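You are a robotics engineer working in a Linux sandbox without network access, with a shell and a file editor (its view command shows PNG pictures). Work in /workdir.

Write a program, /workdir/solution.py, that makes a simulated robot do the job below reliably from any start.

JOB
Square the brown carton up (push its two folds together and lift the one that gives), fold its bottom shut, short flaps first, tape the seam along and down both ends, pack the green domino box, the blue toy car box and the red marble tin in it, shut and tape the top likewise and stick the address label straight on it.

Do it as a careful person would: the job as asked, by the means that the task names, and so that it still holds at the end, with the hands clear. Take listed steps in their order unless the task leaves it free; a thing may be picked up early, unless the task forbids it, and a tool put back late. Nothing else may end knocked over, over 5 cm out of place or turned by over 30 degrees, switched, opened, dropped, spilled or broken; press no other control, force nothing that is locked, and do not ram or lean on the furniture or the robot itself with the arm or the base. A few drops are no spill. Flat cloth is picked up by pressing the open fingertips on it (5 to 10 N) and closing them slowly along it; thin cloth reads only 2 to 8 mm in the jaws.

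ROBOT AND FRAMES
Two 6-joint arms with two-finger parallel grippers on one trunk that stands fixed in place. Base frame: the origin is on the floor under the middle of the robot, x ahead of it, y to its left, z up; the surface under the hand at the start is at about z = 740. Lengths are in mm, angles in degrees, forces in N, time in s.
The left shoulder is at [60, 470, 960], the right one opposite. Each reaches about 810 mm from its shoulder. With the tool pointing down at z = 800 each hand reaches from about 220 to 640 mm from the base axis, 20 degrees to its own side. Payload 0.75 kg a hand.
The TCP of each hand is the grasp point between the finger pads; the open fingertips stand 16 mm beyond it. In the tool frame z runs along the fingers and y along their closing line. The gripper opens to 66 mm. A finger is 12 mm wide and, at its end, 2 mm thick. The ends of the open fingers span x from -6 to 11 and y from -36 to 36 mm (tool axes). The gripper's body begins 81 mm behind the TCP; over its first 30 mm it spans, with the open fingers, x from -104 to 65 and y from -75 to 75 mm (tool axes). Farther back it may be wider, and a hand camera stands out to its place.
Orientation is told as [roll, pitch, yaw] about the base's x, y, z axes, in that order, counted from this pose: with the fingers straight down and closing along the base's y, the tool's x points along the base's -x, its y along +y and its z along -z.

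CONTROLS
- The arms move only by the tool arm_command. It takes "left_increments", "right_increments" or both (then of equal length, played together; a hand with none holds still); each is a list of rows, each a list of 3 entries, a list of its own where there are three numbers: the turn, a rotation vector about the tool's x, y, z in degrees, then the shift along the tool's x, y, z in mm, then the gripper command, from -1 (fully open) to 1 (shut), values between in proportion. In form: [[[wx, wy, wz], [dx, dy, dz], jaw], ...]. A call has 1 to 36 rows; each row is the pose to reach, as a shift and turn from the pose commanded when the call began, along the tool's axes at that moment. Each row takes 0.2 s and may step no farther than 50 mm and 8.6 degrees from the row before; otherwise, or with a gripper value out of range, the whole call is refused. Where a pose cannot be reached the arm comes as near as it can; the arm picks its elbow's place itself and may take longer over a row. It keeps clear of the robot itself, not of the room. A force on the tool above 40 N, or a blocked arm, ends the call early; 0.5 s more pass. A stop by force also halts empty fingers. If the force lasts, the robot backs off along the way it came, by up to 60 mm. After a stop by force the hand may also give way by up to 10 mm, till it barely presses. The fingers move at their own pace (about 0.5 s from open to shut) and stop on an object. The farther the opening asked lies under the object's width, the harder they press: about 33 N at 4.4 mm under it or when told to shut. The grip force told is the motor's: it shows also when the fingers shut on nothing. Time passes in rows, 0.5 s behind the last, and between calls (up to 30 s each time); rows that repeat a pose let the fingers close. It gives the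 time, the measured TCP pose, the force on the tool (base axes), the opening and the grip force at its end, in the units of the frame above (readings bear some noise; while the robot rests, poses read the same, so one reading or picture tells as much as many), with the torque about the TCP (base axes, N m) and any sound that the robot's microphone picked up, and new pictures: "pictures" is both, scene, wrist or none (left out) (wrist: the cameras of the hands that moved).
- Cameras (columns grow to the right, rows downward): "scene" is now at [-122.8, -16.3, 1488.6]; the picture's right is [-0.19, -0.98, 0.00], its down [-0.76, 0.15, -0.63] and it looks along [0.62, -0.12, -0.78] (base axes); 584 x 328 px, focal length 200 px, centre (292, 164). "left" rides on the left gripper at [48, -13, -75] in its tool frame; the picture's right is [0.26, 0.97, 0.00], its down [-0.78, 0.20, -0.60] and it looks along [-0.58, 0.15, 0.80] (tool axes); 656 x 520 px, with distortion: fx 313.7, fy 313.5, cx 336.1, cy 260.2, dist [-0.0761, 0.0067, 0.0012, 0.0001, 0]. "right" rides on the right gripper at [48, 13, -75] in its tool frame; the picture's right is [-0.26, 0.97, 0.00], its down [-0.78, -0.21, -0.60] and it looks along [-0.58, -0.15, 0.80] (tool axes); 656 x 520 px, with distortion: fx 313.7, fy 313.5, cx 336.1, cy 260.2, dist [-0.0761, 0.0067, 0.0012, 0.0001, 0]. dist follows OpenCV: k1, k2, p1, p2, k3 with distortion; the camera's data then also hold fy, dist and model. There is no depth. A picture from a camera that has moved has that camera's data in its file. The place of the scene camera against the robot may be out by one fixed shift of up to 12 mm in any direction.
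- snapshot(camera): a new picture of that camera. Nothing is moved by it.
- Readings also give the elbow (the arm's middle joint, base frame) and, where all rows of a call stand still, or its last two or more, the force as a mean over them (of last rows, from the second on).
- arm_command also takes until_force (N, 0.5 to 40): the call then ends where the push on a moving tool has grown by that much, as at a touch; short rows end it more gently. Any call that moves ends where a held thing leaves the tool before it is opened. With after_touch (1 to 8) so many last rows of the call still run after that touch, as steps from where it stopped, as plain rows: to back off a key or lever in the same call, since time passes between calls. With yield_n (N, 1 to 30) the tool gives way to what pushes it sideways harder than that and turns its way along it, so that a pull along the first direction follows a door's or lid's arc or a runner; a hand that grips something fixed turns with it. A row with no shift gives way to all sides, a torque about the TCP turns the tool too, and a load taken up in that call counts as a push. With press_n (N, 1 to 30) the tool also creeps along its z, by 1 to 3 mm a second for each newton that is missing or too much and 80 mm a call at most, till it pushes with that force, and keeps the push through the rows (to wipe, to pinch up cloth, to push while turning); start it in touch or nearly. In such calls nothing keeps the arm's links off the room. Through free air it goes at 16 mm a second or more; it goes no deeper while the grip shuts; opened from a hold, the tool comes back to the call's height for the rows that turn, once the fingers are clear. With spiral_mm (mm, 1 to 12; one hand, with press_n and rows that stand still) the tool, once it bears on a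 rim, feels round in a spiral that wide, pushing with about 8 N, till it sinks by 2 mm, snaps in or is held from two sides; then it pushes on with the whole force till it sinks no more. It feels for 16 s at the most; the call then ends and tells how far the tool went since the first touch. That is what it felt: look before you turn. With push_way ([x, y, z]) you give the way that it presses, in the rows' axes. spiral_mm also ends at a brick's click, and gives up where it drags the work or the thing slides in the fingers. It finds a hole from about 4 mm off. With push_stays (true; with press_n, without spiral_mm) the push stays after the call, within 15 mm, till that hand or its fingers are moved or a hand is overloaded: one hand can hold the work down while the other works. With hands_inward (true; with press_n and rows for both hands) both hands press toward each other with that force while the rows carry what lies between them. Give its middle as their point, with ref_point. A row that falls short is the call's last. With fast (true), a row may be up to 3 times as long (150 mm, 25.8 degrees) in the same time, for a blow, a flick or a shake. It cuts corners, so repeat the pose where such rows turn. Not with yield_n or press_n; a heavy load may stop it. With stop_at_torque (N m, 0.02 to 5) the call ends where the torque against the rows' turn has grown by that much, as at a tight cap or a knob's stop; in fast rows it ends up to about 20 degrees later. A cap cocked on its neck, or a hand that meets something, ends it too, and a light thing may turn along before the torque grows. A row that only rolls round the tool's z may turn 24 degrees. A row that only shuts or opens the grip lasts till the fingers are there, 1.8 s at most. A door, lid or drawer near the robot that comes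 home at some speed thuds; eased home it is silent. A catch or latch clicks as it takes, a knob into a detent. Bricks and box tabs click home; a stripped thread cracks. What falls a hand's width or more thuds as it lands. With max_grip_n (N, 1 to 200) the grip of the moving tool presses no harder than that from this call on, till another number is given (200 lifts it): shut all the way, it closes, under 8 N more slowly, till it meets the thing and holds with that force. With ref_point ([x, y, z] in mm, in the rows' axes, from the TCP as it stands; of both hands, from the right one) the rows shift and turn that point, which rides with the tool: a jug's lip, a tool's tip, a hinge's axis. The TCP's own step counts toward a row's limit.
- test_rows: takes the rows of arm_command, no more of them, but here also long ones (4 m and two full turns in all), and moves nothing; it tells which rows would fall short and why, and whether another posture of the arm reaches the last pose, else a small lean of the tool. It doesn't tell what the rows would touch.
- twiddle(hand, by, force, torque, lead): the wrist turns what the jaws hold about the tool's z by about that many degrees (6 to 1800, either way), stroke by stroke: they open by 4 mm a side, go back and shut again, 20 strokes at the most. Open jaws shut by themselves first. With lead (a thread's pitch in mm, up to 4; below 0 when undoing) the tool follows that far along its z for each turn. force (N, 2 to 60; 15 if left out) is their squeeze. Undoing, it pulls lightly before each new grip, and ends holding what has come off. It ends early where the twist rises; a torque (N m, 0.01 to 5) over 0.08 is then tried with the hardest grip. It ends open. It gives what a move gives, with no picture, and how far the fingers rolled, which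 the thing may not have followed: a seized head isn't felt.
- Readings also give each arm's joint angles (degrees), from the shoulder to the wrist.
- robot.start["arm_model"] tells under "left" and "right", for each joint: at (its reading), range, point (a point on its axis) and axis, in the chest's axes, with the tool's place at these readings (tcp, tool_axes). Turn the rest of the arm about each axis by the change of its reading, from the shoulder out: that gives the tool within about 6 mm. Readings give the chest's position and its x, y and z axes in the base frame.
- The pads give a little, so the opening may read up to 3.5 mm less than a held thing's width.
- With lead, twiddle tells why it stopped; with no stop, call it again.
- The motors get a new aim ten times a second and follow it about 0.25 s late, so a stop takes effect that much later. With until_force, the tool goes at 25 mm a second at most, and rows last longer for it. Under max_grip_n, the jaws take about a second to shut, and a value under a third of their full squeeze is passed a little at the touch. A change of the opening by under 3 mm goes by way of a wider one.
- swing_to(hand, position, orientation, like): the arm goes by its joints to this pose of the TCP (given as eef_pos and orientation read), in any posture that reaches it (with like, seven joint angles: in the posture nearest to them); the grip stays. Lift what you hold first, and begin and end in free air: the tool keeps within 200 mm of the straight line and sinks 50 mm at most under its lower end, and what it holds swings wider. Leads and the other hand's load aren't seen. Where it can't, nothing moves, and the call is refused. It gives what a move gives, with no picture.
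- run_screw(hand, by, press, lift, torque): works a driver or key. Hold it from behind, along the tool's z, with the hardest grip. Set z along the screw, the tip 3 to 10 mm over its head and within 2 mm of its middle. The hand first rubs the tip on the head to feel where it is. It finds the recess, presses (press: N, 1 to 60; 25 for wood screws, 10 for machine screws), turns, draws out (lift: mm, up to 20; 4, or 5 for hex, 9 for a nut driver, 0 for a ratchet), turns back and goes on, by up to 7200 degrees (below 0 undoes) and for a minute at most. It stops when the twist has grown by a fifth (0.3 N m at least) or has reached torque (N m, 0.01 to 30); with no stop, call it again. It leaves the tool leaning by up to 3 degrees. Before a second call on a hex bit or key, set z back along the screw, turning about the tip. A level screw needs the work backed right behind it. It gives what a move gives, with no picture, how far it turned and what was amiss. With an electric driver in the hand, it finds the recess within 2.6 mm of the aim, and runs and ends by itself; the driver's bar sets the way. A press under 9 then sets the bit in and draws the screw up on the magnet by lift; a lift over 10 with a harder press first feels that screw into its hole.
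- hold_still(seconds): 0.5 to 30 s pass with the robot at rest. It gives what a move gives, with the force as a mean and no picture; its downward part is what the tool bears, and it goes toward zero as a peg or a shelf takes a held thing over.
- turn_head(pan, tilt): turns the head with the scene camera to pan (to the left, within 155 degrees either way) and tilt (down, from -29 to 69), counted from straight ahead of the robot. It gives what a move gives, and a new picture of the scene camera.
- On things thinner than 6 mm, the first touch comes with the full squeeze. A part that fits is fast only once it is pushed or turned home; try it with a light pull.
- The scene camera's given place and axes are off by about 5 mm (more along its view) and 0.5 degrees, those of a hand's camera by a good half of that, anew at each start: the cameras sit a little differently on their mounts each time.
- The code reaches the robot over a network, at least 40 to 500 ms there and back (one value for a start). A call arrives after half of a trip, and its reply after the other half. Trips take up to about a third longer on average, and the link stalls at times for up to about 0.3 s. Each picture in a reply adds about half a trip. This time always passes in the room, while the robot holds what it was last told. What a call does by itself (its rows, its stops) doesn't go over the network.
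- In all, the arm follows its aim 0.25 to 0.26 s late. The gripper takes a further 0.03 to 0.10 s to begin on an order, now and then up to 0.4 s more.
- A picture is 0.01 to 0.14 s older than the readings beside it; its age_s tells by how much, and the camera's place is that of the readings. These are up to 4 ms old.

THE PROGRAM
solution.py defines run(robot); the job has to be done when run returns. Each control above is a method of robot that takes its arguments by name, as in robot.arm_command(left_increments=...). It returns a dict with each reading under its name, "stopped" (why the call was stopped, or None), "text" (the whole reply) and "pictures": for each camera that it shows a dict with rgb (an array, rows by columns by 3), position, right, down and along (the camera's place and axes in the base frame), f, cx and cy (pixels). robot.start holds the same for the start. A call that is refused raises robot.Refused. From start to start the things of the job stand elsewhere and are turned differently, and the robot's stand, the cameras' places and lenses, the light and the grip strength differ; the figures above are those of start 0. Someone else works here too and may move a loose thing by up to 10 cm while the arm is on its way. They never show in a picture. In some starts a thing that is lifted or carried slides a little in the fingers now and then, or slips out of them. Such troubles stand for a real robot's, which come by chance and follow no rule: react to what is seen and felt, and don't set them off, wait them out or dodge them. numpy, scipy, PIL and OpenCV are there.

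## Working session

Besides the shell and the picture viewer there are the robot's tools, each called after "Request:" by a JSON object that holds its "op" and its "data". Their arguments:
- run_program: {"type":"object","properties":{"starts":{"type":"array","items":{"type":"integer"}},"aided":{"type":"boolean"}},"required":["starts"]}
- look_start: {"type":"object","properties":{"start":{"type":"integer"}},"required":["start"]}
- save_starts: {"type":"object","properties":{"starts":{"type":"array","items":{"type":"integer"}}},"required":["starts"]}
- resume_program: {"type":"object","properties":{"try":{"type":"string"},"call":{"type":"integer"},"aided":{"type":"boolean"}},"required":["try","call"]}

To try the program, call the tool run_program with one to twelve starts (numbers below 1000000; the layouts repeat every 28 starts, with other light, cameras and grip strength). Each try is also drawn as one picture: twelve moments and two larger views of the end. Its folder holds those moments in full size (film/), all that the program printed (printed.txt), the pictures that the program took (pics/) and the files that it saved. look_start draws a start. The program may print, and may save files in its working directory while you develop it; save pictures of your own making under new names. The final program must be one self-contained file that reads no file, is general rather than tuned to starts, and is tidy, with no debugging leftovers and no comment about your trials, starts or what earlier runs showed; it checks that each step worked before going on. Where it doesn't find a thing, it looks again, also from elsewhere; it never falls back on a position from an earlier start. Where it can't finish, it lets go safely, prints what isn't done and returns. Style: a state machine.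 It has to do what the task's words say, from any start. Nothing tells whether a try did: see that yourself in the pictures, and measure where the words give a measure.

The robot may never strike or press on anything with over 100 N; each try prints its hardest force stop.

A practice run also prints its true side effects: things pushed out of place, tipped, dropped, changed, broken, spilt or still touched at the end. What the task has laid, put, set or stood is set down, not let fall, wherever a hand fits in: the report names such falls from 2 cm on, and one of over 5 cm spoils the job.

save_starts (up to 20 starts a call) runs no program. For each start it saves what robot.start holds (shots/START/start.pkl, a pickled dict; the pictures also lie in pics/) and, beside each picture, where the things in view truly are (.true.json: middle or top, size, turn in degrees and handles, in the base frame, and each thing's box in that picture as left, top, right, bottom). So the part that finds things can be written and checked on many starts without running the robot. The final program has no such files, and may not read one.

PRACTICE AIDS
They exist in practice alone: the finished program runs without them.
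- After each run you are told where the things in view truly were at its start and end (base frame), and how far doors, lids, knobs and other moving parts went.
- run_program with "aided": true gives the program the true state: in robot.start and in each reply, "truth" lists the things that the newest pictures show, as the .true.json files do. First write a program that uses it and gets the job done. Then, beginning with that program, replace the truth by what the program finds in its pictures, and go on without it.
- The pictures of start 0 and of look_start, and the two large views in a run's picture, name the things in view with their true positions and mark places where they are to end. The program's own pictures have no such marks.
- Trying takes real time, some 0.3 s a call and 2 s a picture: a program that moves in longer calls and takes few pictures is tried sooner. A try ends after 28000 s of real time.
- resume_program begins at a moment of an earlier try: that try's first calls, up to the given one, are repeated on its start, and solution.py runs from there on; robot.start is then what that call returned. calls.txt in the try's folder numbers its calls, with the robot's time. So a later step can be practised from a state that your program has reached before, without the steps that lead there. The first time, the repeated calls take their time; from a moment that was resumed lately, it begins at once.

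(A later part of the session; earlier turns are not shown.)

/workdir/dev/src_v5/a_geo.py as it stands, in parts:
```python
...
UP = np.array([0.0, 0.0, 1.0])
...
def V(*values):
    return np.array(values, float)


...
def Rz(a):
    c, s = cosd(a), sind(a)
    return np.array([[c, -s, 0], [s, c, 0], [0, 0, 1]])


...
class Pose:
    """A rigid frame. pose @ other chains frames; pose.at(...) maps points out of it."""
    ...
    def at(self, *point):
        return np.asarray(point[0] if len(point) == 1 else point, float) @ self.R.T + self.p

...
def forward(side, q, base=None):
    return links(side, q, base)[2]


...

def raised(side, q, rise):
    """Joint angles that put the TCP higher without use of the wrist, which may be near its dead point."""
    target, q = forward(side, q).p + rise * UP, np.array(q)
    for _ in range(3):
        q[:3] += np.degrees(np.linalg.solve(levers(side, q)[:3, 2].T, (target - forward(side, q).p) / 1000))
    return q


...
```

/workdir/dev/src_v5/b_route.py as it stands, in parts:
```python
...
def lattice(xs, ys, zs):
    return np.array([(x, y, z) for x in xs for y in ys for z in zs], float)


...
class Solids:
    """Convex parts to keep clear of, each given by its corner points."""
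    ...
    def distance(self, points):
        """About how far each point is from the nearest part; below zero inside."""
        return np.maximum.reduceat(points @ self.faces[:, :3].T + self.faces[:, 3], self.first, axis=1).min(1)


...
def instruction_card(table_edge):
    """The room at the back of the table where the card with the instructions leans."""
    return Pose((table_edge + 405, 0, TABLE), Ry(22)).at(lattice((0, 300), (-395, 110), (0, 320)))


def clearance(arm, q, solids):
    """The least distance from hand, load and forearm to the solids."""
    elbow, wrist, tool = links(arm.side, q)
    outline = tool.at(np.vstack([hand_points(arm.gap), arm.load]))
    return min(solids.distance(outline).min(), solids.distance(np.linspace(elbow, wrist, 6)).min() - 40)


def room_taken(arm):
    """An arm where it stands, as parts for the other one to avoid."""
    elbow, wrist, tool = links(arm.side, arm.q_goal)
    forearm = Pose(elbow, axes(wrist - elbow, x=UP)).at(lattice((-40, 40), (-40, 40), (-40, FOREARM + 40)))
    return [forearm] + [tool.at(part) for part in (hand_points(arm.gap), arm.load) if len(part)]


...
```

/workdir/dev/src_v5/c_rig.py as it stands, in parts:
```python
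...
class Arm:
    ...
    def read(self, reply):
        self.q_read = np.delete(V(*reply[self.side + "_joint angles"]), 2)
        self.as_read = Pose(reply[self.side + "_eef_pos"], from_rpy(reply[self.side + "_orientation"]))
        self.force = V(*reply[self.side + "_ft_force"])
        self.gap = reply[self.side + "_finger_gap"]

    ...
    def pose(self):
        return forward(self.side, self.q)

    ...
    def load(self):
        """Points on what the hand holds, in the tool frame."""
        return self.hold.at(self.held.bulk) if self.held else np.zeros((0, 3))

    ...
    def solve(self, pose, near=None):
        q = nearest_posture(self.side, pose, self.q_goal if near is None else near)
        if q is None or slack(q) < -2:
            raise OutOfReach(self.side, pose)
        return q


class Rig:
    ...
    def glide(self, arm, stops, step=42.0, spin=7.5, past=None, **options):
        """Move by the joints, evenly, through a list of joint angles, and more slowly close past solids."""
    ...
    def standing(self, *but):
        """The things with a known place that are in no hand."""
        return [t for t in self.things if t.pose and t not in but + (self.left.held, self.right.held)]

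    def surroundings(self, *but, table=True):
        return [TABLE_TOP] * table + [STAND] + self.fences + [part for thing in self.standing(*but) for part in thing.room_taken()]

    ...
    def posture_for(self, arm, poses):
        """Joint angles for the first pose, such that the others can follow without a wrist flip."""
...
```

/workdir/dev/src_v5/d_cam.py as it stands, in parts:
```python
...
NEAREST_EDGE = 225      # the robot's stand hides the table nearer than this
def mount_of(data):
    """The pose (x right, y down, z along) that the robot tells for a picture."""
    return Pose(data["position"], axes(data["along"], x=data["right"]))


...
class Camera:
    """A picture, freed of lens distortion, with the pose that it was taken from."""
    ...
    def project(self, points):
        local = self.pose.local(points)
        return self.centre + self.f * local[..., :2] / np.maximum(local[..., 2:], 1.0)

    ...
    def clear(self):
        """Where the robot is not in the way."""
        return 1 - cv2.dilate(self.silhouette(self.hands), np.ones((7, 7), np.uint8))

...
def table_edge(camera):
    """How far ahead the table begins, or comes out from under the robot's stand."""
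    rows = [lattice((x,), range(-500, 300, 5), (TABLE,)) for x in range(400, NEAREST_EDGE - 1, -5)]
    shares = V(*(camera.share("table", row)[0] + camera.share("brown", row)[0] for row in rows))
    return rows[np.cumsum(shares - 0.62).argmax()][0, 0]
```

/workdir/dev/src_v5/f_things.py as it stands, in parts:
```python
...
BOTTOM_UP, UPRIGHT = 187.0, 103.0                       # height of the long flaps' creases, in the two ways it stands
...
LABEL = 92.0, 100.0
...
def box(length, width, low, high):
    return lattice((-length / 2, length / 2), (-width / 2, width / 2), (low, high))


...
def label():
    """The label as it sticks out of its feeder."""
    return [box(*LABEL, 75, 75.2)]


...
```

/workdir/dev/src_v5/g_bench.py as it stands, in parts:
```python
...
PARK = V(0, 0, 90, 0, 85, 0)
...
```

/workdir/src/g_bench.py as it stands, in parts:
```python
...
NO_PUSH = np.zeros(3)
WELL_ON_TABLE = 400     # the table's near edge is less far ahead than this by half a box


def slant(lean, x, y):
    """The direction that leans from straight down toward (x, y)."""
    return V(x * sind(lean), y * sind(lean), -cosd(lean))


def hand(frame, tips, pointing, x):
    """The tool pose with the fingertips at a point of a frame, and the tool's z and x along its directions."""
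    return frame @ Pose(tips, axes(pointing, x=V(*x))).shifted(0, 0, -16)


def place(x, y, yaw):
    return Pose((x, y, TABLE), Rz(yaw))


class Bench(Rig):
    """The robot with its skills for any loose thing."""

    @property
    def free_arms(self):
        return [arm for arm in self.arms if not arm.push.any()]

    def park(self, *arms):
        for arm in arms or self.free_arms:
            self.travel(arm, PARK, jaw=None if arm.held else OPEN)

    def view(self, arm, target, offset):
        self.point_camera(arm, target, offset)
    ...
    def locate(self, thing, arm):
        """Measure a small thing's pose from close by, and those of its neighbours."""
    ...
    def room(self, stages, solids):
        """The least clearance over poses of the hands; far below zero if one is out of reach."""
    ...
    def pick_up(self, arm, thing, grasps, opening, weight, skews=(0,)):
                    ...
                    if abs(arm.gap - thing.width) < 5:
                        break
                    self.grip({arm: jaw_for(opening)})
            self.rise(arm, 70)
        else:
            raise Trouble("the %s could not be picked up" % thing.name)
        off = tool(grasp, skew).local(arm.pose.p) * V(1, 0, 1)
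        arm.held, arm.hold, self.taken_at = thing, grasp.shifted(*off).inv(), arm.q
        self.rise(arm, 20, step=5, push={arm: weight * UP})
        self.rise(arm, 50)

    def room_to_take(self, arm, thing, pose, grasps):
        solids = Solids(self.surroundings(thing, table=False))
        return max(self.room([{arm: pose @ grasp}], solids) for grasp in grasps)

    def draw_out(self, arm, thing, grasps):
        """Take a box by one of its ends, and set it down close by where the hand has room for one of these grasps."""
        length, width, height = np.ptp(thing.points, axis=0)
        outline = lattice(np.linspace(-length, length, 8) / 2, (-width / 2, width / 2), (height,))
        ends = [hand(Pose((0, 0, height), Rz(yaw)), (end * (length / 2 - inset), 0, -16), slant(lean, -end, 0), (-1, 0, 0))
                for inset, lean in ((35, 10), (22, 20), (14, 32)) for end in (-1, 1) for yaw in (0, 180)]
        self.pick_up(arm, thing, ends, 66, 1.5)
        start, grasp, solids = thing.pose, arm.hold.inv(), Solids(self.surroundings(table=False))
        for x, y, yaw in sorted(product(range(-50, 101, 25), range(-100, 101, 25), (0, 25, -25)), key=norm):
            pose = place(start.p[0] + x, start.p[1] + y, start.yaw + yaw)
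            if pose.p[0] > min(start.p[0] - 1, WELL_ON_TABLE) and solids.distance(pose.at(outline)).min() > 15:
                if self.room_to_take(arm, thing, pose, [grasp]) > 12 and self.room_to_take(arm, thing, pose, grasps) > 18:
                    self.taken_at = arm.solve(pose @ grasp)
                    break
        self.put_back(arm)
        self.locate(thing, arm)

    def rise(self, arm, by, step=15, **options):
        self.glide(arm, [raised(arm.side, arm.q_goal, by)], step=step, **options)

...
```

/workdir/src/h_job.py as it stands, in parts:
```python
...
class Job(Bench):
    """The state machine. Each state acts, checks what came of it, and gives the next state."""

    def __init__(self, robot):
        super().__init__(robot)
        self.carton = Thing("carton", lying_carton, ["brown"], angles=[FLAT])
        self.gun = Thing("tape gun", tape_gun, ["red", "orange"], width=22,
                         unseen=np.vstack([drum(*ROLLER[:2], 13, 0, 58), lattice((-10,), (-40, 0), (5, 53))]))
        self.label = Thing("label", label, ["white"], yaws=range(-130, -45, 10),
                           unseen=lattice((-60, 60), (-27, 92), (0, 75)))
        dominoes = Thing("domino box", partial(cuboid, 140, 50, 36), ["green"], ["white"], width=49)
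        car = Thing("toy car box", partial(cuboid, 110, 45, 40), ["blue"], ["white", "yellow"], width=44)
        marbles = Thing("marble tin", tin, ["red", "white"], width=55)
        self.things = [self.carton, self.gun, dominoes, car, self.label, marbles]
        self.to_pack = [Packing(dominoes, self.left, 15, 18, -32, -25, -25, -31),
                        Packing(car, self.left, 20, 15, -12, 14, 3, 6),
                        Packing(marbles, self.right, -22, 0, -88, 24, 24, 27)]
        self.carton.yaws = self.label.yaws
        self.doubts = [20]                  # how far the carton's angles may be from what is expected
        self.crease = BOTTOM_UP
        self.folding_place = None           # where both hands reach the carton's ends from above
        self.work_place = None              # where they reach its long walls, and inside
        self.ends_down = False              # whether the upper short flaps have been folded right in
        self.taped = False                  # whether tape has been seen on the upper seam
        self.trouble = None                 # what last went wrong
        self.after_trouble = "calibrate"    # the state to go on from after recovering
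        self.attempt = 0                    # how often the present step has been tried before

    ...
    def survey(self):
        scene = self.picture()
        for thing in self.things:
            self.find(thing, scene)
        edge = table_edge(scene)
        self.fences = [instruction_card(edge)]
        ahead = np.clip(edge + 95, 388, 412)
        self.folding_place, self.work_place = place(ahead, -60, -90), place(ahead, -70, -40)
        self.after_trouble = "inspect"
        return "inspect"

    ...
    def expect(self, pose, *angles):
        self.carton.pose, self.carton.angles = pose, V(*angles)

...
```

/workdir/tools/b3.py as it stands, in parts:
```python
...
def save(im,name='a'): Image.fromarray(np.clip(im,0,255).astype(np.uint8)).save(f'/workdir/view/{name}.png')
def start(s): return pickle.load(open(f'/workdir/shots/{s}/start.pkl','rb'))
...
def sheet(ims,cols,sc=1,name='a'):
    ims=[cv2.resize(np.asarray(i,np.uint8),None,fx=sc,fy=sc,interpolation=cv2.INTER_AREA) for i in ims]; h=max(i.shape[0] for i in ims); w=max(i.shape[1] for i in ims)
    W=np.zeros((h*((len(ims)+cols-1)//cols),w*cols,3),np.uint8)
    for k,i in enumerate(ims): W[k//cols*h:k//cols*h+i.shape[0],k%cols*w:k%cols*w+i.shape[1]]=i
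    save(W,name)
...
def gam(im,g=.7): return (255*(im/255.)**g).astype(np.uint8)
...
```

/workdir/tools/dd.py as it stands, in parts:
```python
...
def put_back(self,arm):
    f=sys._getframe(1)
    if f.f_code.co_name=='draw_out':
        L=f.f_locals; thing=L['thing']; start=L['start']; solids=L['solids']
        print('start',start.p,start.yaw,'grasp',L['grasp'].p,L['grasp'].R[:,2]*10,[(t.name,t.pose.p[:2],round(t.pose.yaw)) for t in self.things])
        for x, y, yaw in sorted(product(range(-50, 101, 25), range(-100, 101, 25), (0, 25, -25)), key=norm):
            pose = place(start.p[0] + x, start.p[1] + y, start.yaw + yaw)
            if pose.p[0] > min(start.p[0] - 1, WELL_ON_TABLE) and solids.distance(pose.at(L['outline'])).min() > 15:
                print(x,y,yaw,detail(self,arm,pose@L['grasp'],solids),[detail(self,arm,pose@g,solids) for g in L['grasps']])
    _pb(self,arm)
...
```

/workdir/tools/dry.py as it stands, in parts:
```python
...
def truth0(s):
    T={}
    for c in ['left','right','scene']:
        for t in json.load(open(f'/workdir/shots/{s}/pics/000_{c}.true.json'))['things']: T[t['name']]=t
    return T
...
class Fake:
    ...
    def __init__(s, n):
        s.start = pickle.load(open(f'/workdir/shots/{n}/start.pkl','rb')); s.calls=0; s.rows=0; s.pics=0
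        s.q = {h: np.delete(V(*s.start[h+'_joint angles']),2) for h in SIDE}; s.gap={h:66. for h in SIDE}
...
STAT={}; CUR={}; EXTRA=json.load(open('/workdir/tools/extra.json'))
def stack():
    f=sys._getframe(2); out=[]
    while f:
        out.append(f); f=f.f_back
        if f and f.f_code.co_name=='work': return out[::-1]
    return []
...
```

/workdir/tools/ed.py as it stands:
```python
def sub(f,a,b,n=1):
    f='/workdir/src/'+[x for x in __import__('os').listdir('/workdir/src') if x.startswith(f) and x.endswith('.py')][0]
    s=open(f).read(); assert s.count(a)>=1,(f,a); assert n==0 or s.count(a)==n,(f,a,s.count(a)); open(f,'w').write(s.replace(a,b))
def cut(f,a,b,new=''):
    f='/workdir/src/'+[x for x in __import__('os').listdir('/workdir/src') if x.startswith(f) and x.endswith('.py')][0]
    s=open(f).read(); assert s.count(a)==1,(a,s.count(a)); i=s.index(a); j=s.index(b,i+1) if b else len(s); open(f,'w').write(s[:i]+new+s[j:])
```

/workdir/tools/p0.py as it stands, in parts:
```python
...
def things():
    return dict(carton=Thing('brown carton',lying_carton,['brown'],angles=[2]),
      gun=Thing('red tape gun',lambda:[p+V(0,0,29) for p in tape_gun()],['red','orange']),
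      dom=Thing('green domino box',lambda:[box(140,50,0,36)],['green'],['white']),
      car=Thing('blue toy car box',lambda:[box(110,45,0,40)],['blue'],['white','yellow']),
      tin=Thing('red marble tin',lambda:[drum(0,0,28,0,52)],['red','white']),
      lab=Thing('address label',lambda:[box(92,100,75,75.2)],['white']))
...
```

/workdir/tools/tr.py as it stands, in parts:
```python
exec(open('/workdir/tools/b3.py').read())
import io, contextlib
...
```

```bash
cd /workdir && python3 - <<'EOF'
exec(open('tools/ed.py').read())
sub('h_job','''                           unseen=lattice((-60, 60), (-27, 92), (0, 75)))''','''                           unseen=np.vstack([lattice((-60, 60), (-27, 92), (0, 75)), box(*LABEL, 55, 75)]))''')
EOF
cat > tools/dd2.py <<'EOF'
import sys
src=open('/workdir/tools/dry.py').read().split("if __name__=='__main__':")[0]
exec(src)
for s in range(28):
    STAT.clear(); CUR.clear(); CUR.update(s=s,id=s,pert=None,T=truth0(s)); r=Fake(s); job=CUR['job']=Job(r)
    job.survey(); job.crease=UPRIGHT; job.carton.shape=partial(standing_carton,UPRIGHT); job.expect(job.work_place,0,0,0,0,0)
    out=[]
    for thing, arm, lean, grip, *_ in job.to_pack[:2]:
        size = np.ptp(thing.points, axis=0)
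        grasps = [hand(Pose((0, 0, size[2]), Rz(yaw)), (grip, 0, -16), slant(lean, 1, 0), (-1, 0, 0)) for yaw in (0, 180)]
        arm.q_goal=PARK
        txt=[]
        for g in grasps:
            try: q=job.posture_for(arm,[thing.pose@g])
            except OutOfReach: txt.append('X'); continue
            c=min((min(clearance(arm,raised(arm.side,q,h),Solids(t.room_taken())) for h in (0,15,30,45)),t.name[:3]) for t in job.standing(thing))
            txt.append('%d%s,%d'%(*c,job.room([{arm:thing.pose@g}],Solids(job.surroundings(thing,table=False)))))
        out.append('%s %s %d %s'%(thing.name[:3],thing.pose.p[:2],thing.pose.yaw,txt)); job.things.remove(thing)
    print(s,*out,job.label.pose.p[:2],round(job.label.pose.yaw))
EOF
python3 tools/dd2.py
```

```text
0 dom [451. 163.] 131 ['24lab,20', '41lab,41'] toy [504. 304.] 11 ['40lab,40', '22lab,22'] [606. 181.] -103
1 dom [450. 150.] -3 ['22car,22', '34car,35'] toy [471. 270.] -179 ['27lab,27', '67lab,40'] [623. 190.] -90
2 dom [453. 155.] -131 ['18car,19', '43toy,43'] toy [424. 312.] -47 ['80lab,28', '61lab,57'] [619. 177.] -74
3 dom [480. 151.] -5 ['41car,41', '24lab,24'] toy [446. 323.] 109 ['74lab,74', '87lab,48'] [624. 171.] -98
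4 dom [498. 168.] -170 ['16lab,16', '42lab,42'] toy [498. 311.] 17 ['43lab,43', '28lab,28'] [623. 190.] -90
5 dom [364. 148.] -13 ['-2car,-2', '1car,1'] toy [412. 276.] 46 ['60lab,60', '60lab,60'] [583. 155.] -67
6 dom [533. 184.] 86 ['-13lab,-13', '-15lab,-15'] toy [426. 251.] 177 ['58lab,58', '80lab,35'] [623. 190.] -90
7 dom [370. 183.] 28 ['34car,34', '50car,50'] toy [471. 357.] -71 ['80lab,53', '48lab,48'] [579. 170.] -119
8 dom [378. 278.] -40 ['32toy,29', '23lab,7'] toy [327. 170.] -7 ['33car,33', '11car,11'] [473. 140.] -90
9 dom [351. 197.] -163 ['36toy,36', '32toy,32'] toy [372. 326.] 128 ['71lab,62', '87lab,24'] [573. 190.] -90
10 dom [392. 210.] 26 ['48toy,49', '46toy,46'] toy [395. 387.] -131 ['144lab,78', '136lab,47'] [605. 184.] -65
11 dom [436. 138.] -165 ['17car,17', '21car,21'] toy [494. 324.] -104 ['22lab,22', '18lab,18'] [598. 230.] -113
12 dom [436. 154.] -171 ['38car,38', '22car,22'] toy [429. 312.] -133 ['80lab,80', '113lab,60'] [672. 203.] -75
13 dom [320. 163.] -16 ['33car,33', '16car,16'] toy [394. 300.] -134 ['28lab,28', '37lab,37'] [534. 209.] -61
14 dom [483. 123.] -5 ['22car,22', '34car,34'] toy [452. 300.] 124 ['36lab,36', '66lab,38'] [622. 224.] -73
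15 dom [483. 185.] -8 ['26toy,26', '20lab,20'] toy [543. 305.] 71 ['7lab,7', '22lab,22'] [623. 190.] -90
16 dom [483. 148.] -149 ['16car,16', '40lab,40'] toy [445. 292.] 25 ['73lab,49', '56lab,56'] [623. 190.] -90
17 dom [387. 144.] -4 ['-4car,-4', '4car,4'] toy [458. 235.] -162 ['13lab,13', '32lab,32'] [573. 190.] -90
18 dom [450. 150.] -3 ['22car,22', '34car,35'] toy [414. 320.] 101 ['73lab,73', '98lab,48'] [623. 190.] -90
19 dom [459. 188.] 26 ['28lab,28', '16lab,16'] toy [559. 314.] 18 ['19lab,19', '18lab,18'] [586. 173.] -95
20 dom [445. 175.] 86 ['17lab,17', '17lab,17'] toy [400. 340.] -144 ['60lab,60', '76lab,46'] [573. 190.] -90
21 dom [450. 150.] -3 ['22car,22', '34car,35'] toy [546. 323.] -94 ['50lab,51', '13lab,13'] [623. 190.] -90
22 dom [337. 212.] 74 ['48lab,48', '34car,34'] toy [405. 358.] 138 ['16lab,16', '58lab,24'] [530. 257.] -104
23 dom [400. 150.] -3 ['5car,5', '18car,18'] toy [379. 333.] 67 ['71lab,65', '72lab,64'] [573. 190.] -90
24 dom [337. 189.] 91 ['11toy,11', '10car,10'] toy [245. 227.] -74 ['89car,-5', '85car,0'] [481. 166.] -106
25 dom [492. 203.] 16 ['42lab,42', '16lab,16'] toy [572. 318.] 139 ['13lab,13', '29lab,29'] [623. 190.] -90
26 dom [504. 132.] -176 ['16lab,16', '45lab,48'] toy [551. 321.] -130 ['23lab,23', '17lab,17'] [623. 190.] -90
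27 dom [513. 105.] -180 ['X', '26toy,26'] toy [533. 242.] 91 ['10lab,10', '27lab,27'] [623. 140.] -90
```

```bash
cd /workdir && python3 -c "
from PIL import Image
ims=[Image.open(f'shots/{s}/pics/000_scene.png').resize((876,492)) for s in (6,17)]
o=Image.new('RGB',(876,984)); [o.paste(i,(0,492*k)) for k,i in enumerate(ims)]; o.save('view/a.png')"
```

```text
(no output)
```

View /workdir/view/a.png

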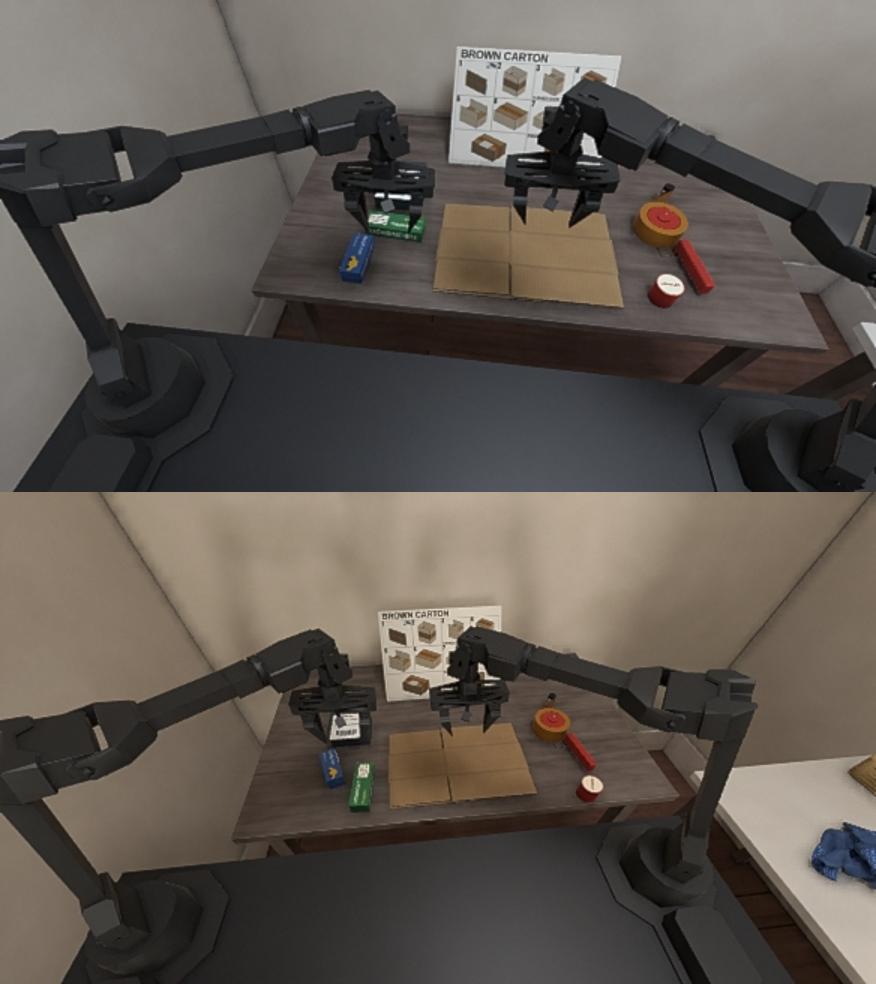

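```bash
cd /workdir && cat src/d_cam.py | sed -n 60,105p; cat tools/edges.json; python3 - <<'EOF'
import json
d=json.load(open('shots/6/pics/000_scene.true.json')); print([t['name'] for t in d['things']])
EOF
cat tools/b3.py | head -60
```

```text
        columns, rows = pixels[((pixels >= 0) & (pixels < self.size)).all(1)].T
        return rows[self.clear[rows, columns] > 0], columns[self.clear[rows, columns] > 0]

    @cached_property
    def colours(self):
        """How surely each pixel has each of the job's colours, from 0 to 1, judged against the table's."""
        r, g, b = np.moveaxis(np.log(cv2.GaussianBlur(self.rgb.astype(np.float32), None, 0.8) + 3) - self.table_colour, 2, 0)
        warm, cool, light = r - g, b - g, np.maximum(np.maximum(r, g), b)
        lit = ramp(light, -1.35, -0.95)
        brownish = ramp(cool, -0.09, -0.19) * ramp(warm, -0.12, -0.02) * ramp(warm + 0.6 * cool, 0.09, 0.02) * lit
        return {"lit": lit, "brown": brownish, "table": ramp(np.hypot(warm, cool), 0.14, 0.1) * ramp(np.abs(g), 0.7, 0.5),
                "orange": brownish * ramp(warm - cool, 0.5, 0.7) * ramp(warm, 0.12, 0.2),
                "red": ramp(warm + 0.4 * cool, 0.3, 0.55) * lit,
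                "green": ramp(warm + cool, -0.2, -0.45) * ramp(cool, 0.15, 0.05) * ramp(warm, -0.15, -0.25) * lit,
                "blue": ramp(cool - warm, 0.45, 0.7) * ramp(cool, 0.15, 0.28) * lit,
                "yellow": ramp(cool, -0.3, -0.6) * ramp(warm + 0.15 * cool, 0.08, 0) * ramp(light, 0, 0.3),
                "white": ramp(light - 2.5 * np.maximum(warm, -0.14), 0.55, 0.85) * ramp(np.hypot(warm + 0.1, cool), 0.24, 0.17)}

    def share(self, colour, points):
        """How much of a colour the picture shows at these points, and how many of them it shows."""
        seen = self.pixels_at(points)
        return float(self.colours[colour][seen].sum() / max(len(seen[0]), 1)), len(seen[0]) / len(points)

    def warmth(self, points):
        """How much more red than blue the picture has at these points; not a number if it hardly shows them."""
        red, _, blue = self.rgb[self.pixels_at(points)].T + 3.0
        return np.median(np.log(red / blue)) if len(red) > len(points) / 3 else np.nan


def table_colour(cameras):
    """The colour that these pictures show the bare table in, as logarithms."""
    points = lattice(np.linspace(300, 700, 40), np.linspace(-560, 420, 60), (TABLE,))
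    logs = np.log(np.vstack([camera.rgb[camera.pixels_at(points)] for camera in cameras]) + 3.0)
    tints = logs[:, [0, 2]] - logs[:, 1:2]
    middle = V(0.15, -0.12)
    for radius in (0.15, 0.1, 0.07, 0.05, 0.05):
        near = np.linalg.norm(tints - middle, axis=1) < radius
        middle = np.median(tints[near], axis=0) if near.any() else middle
    return (np.median(logs[near if near.any() else ~near, 1]) + V(middle[0], 0, middle[1])).astype(np.float32)


def table_edge(camera):
    """How far ahead the table begins, or comes out from under the robot's stand."""
    rows = [lattice((x,), range(-500, 300, 5), (TABLE,)) for x in range(400, NEAREST_EDGE - 1, -5)]
    shares = V(*(camera.share("table", row)[0] + camera.share("brown", row)[0] for row in rows))
    return rows[np.cumsum(shares - 0.62).argmax()][0, 0]
{"0": 225.0, "1": 325.0, "2": 265.0, "3": 325.0, "4": 320.0, "5": 225.0, "6": 320.0, "7": 230.0, "8": 225.0, "9": 270.0, "10": 265.0, "11": 280.0, "12": 325.0, "13": 225.0, "14": 320.0, "15": 325.0, "16": 325.0, "17": 275.0, "18": 335.0, "19": 330.0, "20": 275.0, "21": 325.0, "22": 230.0, "23": 275.0, "24": 225.0, "25": 310.0, "26": 305.0, "27": 305.0}['brown carton', 'green domino box', 'brown carton inside', 'blue toy car box', 'red marble tin', 'address label', 'brown carton left bottom flap', 'brown carton back bottom flap', 'brown carton front bottom flap', 'brown carton left wall', 'brown carton back wall', 'brown carton left top flap', 'brown carton back top flap', 'label feeder', 'brown carton front top flap']
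import warnings; warnings.simplefilter('ignore')
import glob, json, os, sys, time
exec(compile(''.join(open(f).read() for f in sorted(glob.glob('/workdir/src/[a-y]_*.py')))+open('/workdir/dev/hx.py').read().replace('\nfit = ','\n#').replace('def fit(thing','def fit_logged(thing'),'all','exec'))
from PIL import Image
def save(im,name='a'): Image.fromarray(np.clip(im,0,255).astype(np.uint8)).save(f'/workdir/view/{name}.png')
def start(s): return pickle.load(open(f'/workdir/shots/{s}/start.pkl','rb'))
def outline(im,mask,col=(0,255,255)):
    cv2.drawContours(im,cv2.findContours(mask.astype(np.uint8),cv2.RETR_LIST,cv2.CHAIN_APPROX_NONE)[0],-1,col,1); return im
def sheet(ims,cols,sc=1,name='a'):
    ims=[cv2.resize(np.asarray(i,np.uint8),None,fx=sc,fy=sc,interpolation=cv2.INTER_AREA) for i in ims]; h=max(i.shape[0] for i in ims); w=max(i.shape[1] for i in ims)
    W=np.zeros((h*((len(ims)+cols-1)//cols),w*cols,3),np.uint8)
    for k,i in enumerate(ims): W[k//cols*h:k//cols*h+i.shape[0],k%cols*w:k%cols*w+i.shape[1]]=i
    save(W,name)
def classes(c):
    C=c.colours; im=np.zeros(c.rgb.shape)+70*C['lit'][...,None]
    for k,col in (('brown',(200,160,90)),('orange',(255,110,0)),('red',(255,0,60)),('green',(0,220,0)),('blue',(0,80,255)),('yellow',(255,255,0)),('white',(255,255,255))): im+=(V(*col)-im)*C[k][...,None]
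    return (im*(.3+.7*c.clear[...,None])).astype(np.uint8)
def seg(im,cam,a,b,col=(0,255,255),S=1):
    P=np.linspace(a,b,12); P=P[cam.pose.local(P)[:,2]>20]
    if len(P)>1: cv2.polylines(im,[np.round(((cam.project(P)+.5)*S-.5)*16).astype(np.int32)],False,col,1,cv2.LINE_AA,4)
def gam(im,g=.7): return (255*(im/255.)**g).astype(np.uint8)
def rundir(r): return '/workdir/runs/'+r.replace('/','_start') if '/' in r else glob.glob('/workdir/runs/%s*'%r)[0]
class Run:
    def __init__(s,r):
        s.d=rundir(r); s.__dict__.update(pickle.load(open(s.d+'/dev.pk','rb'))); s.T={t['n']:t for t in s.trace}; s.use()
        s.files=dict(zip(sorted(s.pics),sorted(f for f in glob.glob(s.d+'/pics/*.png') if '/000_' not in f)))
    def use(s): BASE.update({k:Pose(*v) for k,v in s.base.items()})
    def cam(s,n):
        m=s.pics[n]; d=json.load(open(s.files[n][:-3]+'json')); assert m['name'] in s.files[n],(n,s.files[n]); d['rgb']=np.array(Image.open(s.files[n]).convert('RGB'))
        c=Camera(d,Pose(m['p'],m['R']),m['hands'],m['table']); c.n=n; return c
    def state(s,n): return loads(s.hist[n])
def show(R,a,b,frame=None,sides=('left','right'),pt=(0,0,16)):
    """tips (read | goal) in the carton's frame as believed at call a"""
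    F=frame or Pose(*R.T[a]['things']['carton'][:2])
    for n in range(a,b+1):
        t=R.T[n]; out='%d %3.0f %-22s'%(n,t['t'],t['where'][t['where'].index(':')+1:][:22])
        for s in sides:
            A=t['arms'][s]; f=lambda v:' '.join('%4.0f'%x for x in v)
            p=F.local(forward(s,A['q']).at(*pt)); out+=' |%s d%s F%s g%2.0f'%(f(p),f(p-F.local(forward(s,A['goal']).at(*pt))),f(F.R.T@A['force']),A['gap'])
        print(out)
def tru(R,n,F=None):
    SEEN.clear(); SEEN.update({t['name']:t for t in R.T[n]['truth'] or []}); return carton_truth()
def showt(R,a,b,frame=None,sides=('left','right'),pt=(0,0,16)):
    F=frame or Pose(*R.T[a]['things']['carton'][:2])
    for n in range(a,b+1):
        t=R.T[n]; out='%d %s'%(n,t['where'][t['where'].index(':')+1:][:11])
        for s in sides:
            A=t['arms'][s]; f=lambda v:' '.join('%.0f'%x for x in np.round(v)+0.)
            p=F.local(forward(s,A['q']).at(*pt)); out+=' |%s d %s F %s'%(f(p),f(p-F.local(forward(s,A['goal']).at(*pt))),f(F.R.T@A['force']))+(' g%.0f'%A['gap'] if .6<A['gap']<64 else '')
        print(out,'|',re.sub(r' rw=\d+| bw=\d+|\.0(?= )| yaw|tilt ','',re.sub(' +',' ',tru(R,n))))
def fitview(R,n,k=0,which='after'):
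    f=[f for f in R.fits if f['n']==n][k]; t=loads(f[which]); out=[]
    for p in f['pics']:
        c=R.cam(p); im=outline(gam(c.rgb),c.silhouette(t.parts())); cv2.putText(im,str(p),(5,30),0,1,(255,0,0),2); out.append(im[30:550,250:906] if im.shape[1]>700 else im)
    return out
def showroll(R,a,b):
    S=R.state(a); F=S['job']['carton'].pose; hold=S['job']['right'].hold; top=S['job']['crease']+1.75
    for n in range(a+1,b+1):
        t=R.T[n]; A=t['arms']['right']; f=lambda v:' '.join('%.0f'%x for x in np.round(v)+0.)
        G=F.inv()@forward('right',A['q'])@hold; p=G.at(ROLLER); g=(F.inv()@forward('right',A['goal'])@hold).at(ROLLER)
```

```bash
cd /workdir && cat > tools/top.py <<'EOF'
exec(open('/workdir/tools/b3.py').read())
ims=[]
for s in range(28):
    d=start(s)['pictures']['scene']; c=Camera(d,mount_of(d),[],None)
    X,Y=np.meshgrid(np.arange(800,180,-4.),np.arange(640,-120,-4.),indexing='ij')
    P=np.stack([X,Y,0*X+740],-1).reshape(-1,3); px=c.project(P).reshape(*X.shape,2).astype(np.float32)
    im=gam(cv2.remap(c.rgb,px[...,0],px[...,1],cv2.INTER_LINEAR))
    for y in (400,450): im[::4,int((640-y)/4)]=(0,255,255)
    cv2.putText(im,str(s),(3,16),0,.6,(255,0,0),2); ims.append(im)
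sheet(ims,7)
EOF
python3 tools/top.py
```

```text
(no output)
```

View /workdir/view/a.png

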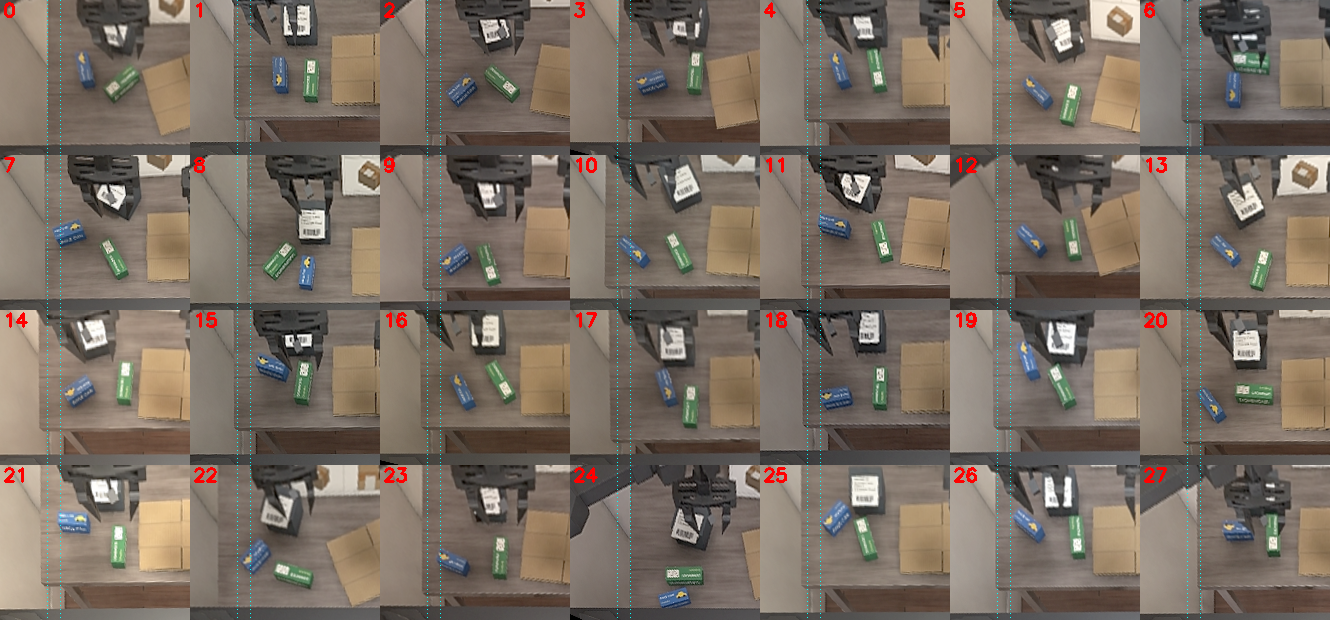

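```bash
cd /workdir && python3 - <<'EOF'
exec(open('tools/ed.py').read())
sub('g_bench','''WELL_ON_TABLE = 400     # the table's near edge is less far ahead than this by half a box
''','''TABLE_LEFT = 415        # the table reaches at least this far to the left
''')
cut('g_bench','''        for x, y, yaw in sorted(product(range(-50, 101, 25)''','''        self.put_back(arm)
        self.locate(thing, arm)
''','''        for x, y, yaw in sorted(product(range(-150, 151, 25), range(-100, 251, 25), range(-90, 91, 30)), key=norm):
            pose = place(start.p[0] + x, start.p[1] + y, start.yaw + yaw)
            points = pose.at(outline)
            if points[:, 0].min() > self.edge + 10 and points[:, 1].max() < TABLE_LEFT and solids.distance(points).min() > 20:
                if self.room_to_take(arm, thing, pose, [grasp]) > 15 and self.room_to_take(arm, thing, pose, grasps) > 20:
                    self.taken_at = arm.solve(pose @ grasp)
                    break
''')
sub('h_job','''        edge = table_edge(scene)
        self.fences = [instruction_card(edge)]
        ahead = np.clip(edge + 95, 388, 412)''','''        self.edge = table_edge(scene)
        self.fences = [instruction_card(self.edge)]
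        ahead = np.clip(self.edge + 95, 388, 412)''')
sub('g_bench','''    @property
    def free_arms(self):''','''    def __init__(self, robot):
        super().__init__(robot)
        self.edge = NEAREST_EDGE        # how far ahead the table begins
        self.taken_at = None            # joint angles at which the thing in the hand was picked up

    @property
    def free_arms(self):''')
sub('a_geo','''def raised(side, q, rise):
    """Joint angles that put the TCP higher without use of the wrist, which may be near its dead point."""
    target, q = forward(side, q).p + rise * UP, np.array(q)''','''def raised(side, q, rise, aside=(0, 0)):
    """Joint angles that put the TCP higher without use of the wrist, which may be near its dead point."""
    target, q = forward(side, q).p + V(*aside, rise), np.array(q)''')
sub('g_bench','''        self.rise(arm, 20, step=5, push={arm: weight * UP})
        self.rise(arm, 50)
''','''        self.rise(arm, 20, step=5, push={arm: weight * UP})
        solids = Solids(self.surroundings(table=False))
        ways = [[raised(arm.side, arm.q_goal, rise, aside) for rise in (4, 20, 35, 50)]
                for aside in sorted(product((0, -14, 14), repeat=2), key=norm)]
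        self.glide(arm, max(ways, key=lambda way: min(12, *(clearance(arm, q, solids) for q in way))))
''')
EOF
time python3 tools/dry.py 6 17 5 24 26 4 19 27 25 8 stop=fold_top
```

```text
draw 6 domino box [-37. -76.] 30 26
6 calls 226 rows 2295 pics 71 time 804 cpu 23
draw 5 domino box [-22.  21.] -30 17
5 calls 225 rows 2229 pics 71 time 790 cpu 28
26 calls 216 rows 2240 pics 69 time 780 cpu 26
19 calls 214 rows 2176 pics 69 time 766 cpu 27
25 calls 208 rows 2162 pics 65 time 750 cpu 21
draw 17 domino box [-48.  46.] -60 18
17 calls 225 rows 2276 pics 71 time 800 cpu 29
draw 24 toy car box [28. -6.] 0 22
24 calls 231 rows 2359 pics 71 time 822 cpu 31
4 calls 207 rows 2149 pics 65 time 746 cpu 24
27 calls 207 rows 2131 pics 65 time 742 cpu 25
8 calls 205 rows 2086 pics 65 time 732 cpu 25
loosen l domino box 5@6 (1) | hands = self.lift_fold(FLAT, 40, (7, 9.5, 5, 13, 7)[self.att
pack^3 l label -10@27 -2@6 1@26 2@4 5@19 (5) | self.pick_up(arm, thing, grasps, 66, 1.5)
pack^2 l label 6@17 (1) | self.pick_up(arm, thing, grasps, 66, 1.5)
turn_over l label 6@8 (1) | self.carry(partial(self.on_walls, FLANK, twists), way)
real	2m17.473s
user	4m15.926s
sys	0m2.817s
```

```bash
cd /workdir && python3 - <<'EOF'
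exec(open('tools/ed.py').read())
sub('g_bench','product((0, -14, 14), repeat=2)','product((0, -14, 14, -28, 28), repeat=2)')
EOF
cp -r src dev/src_v6 && tools/mk
```

```text
built 05:16:30
```

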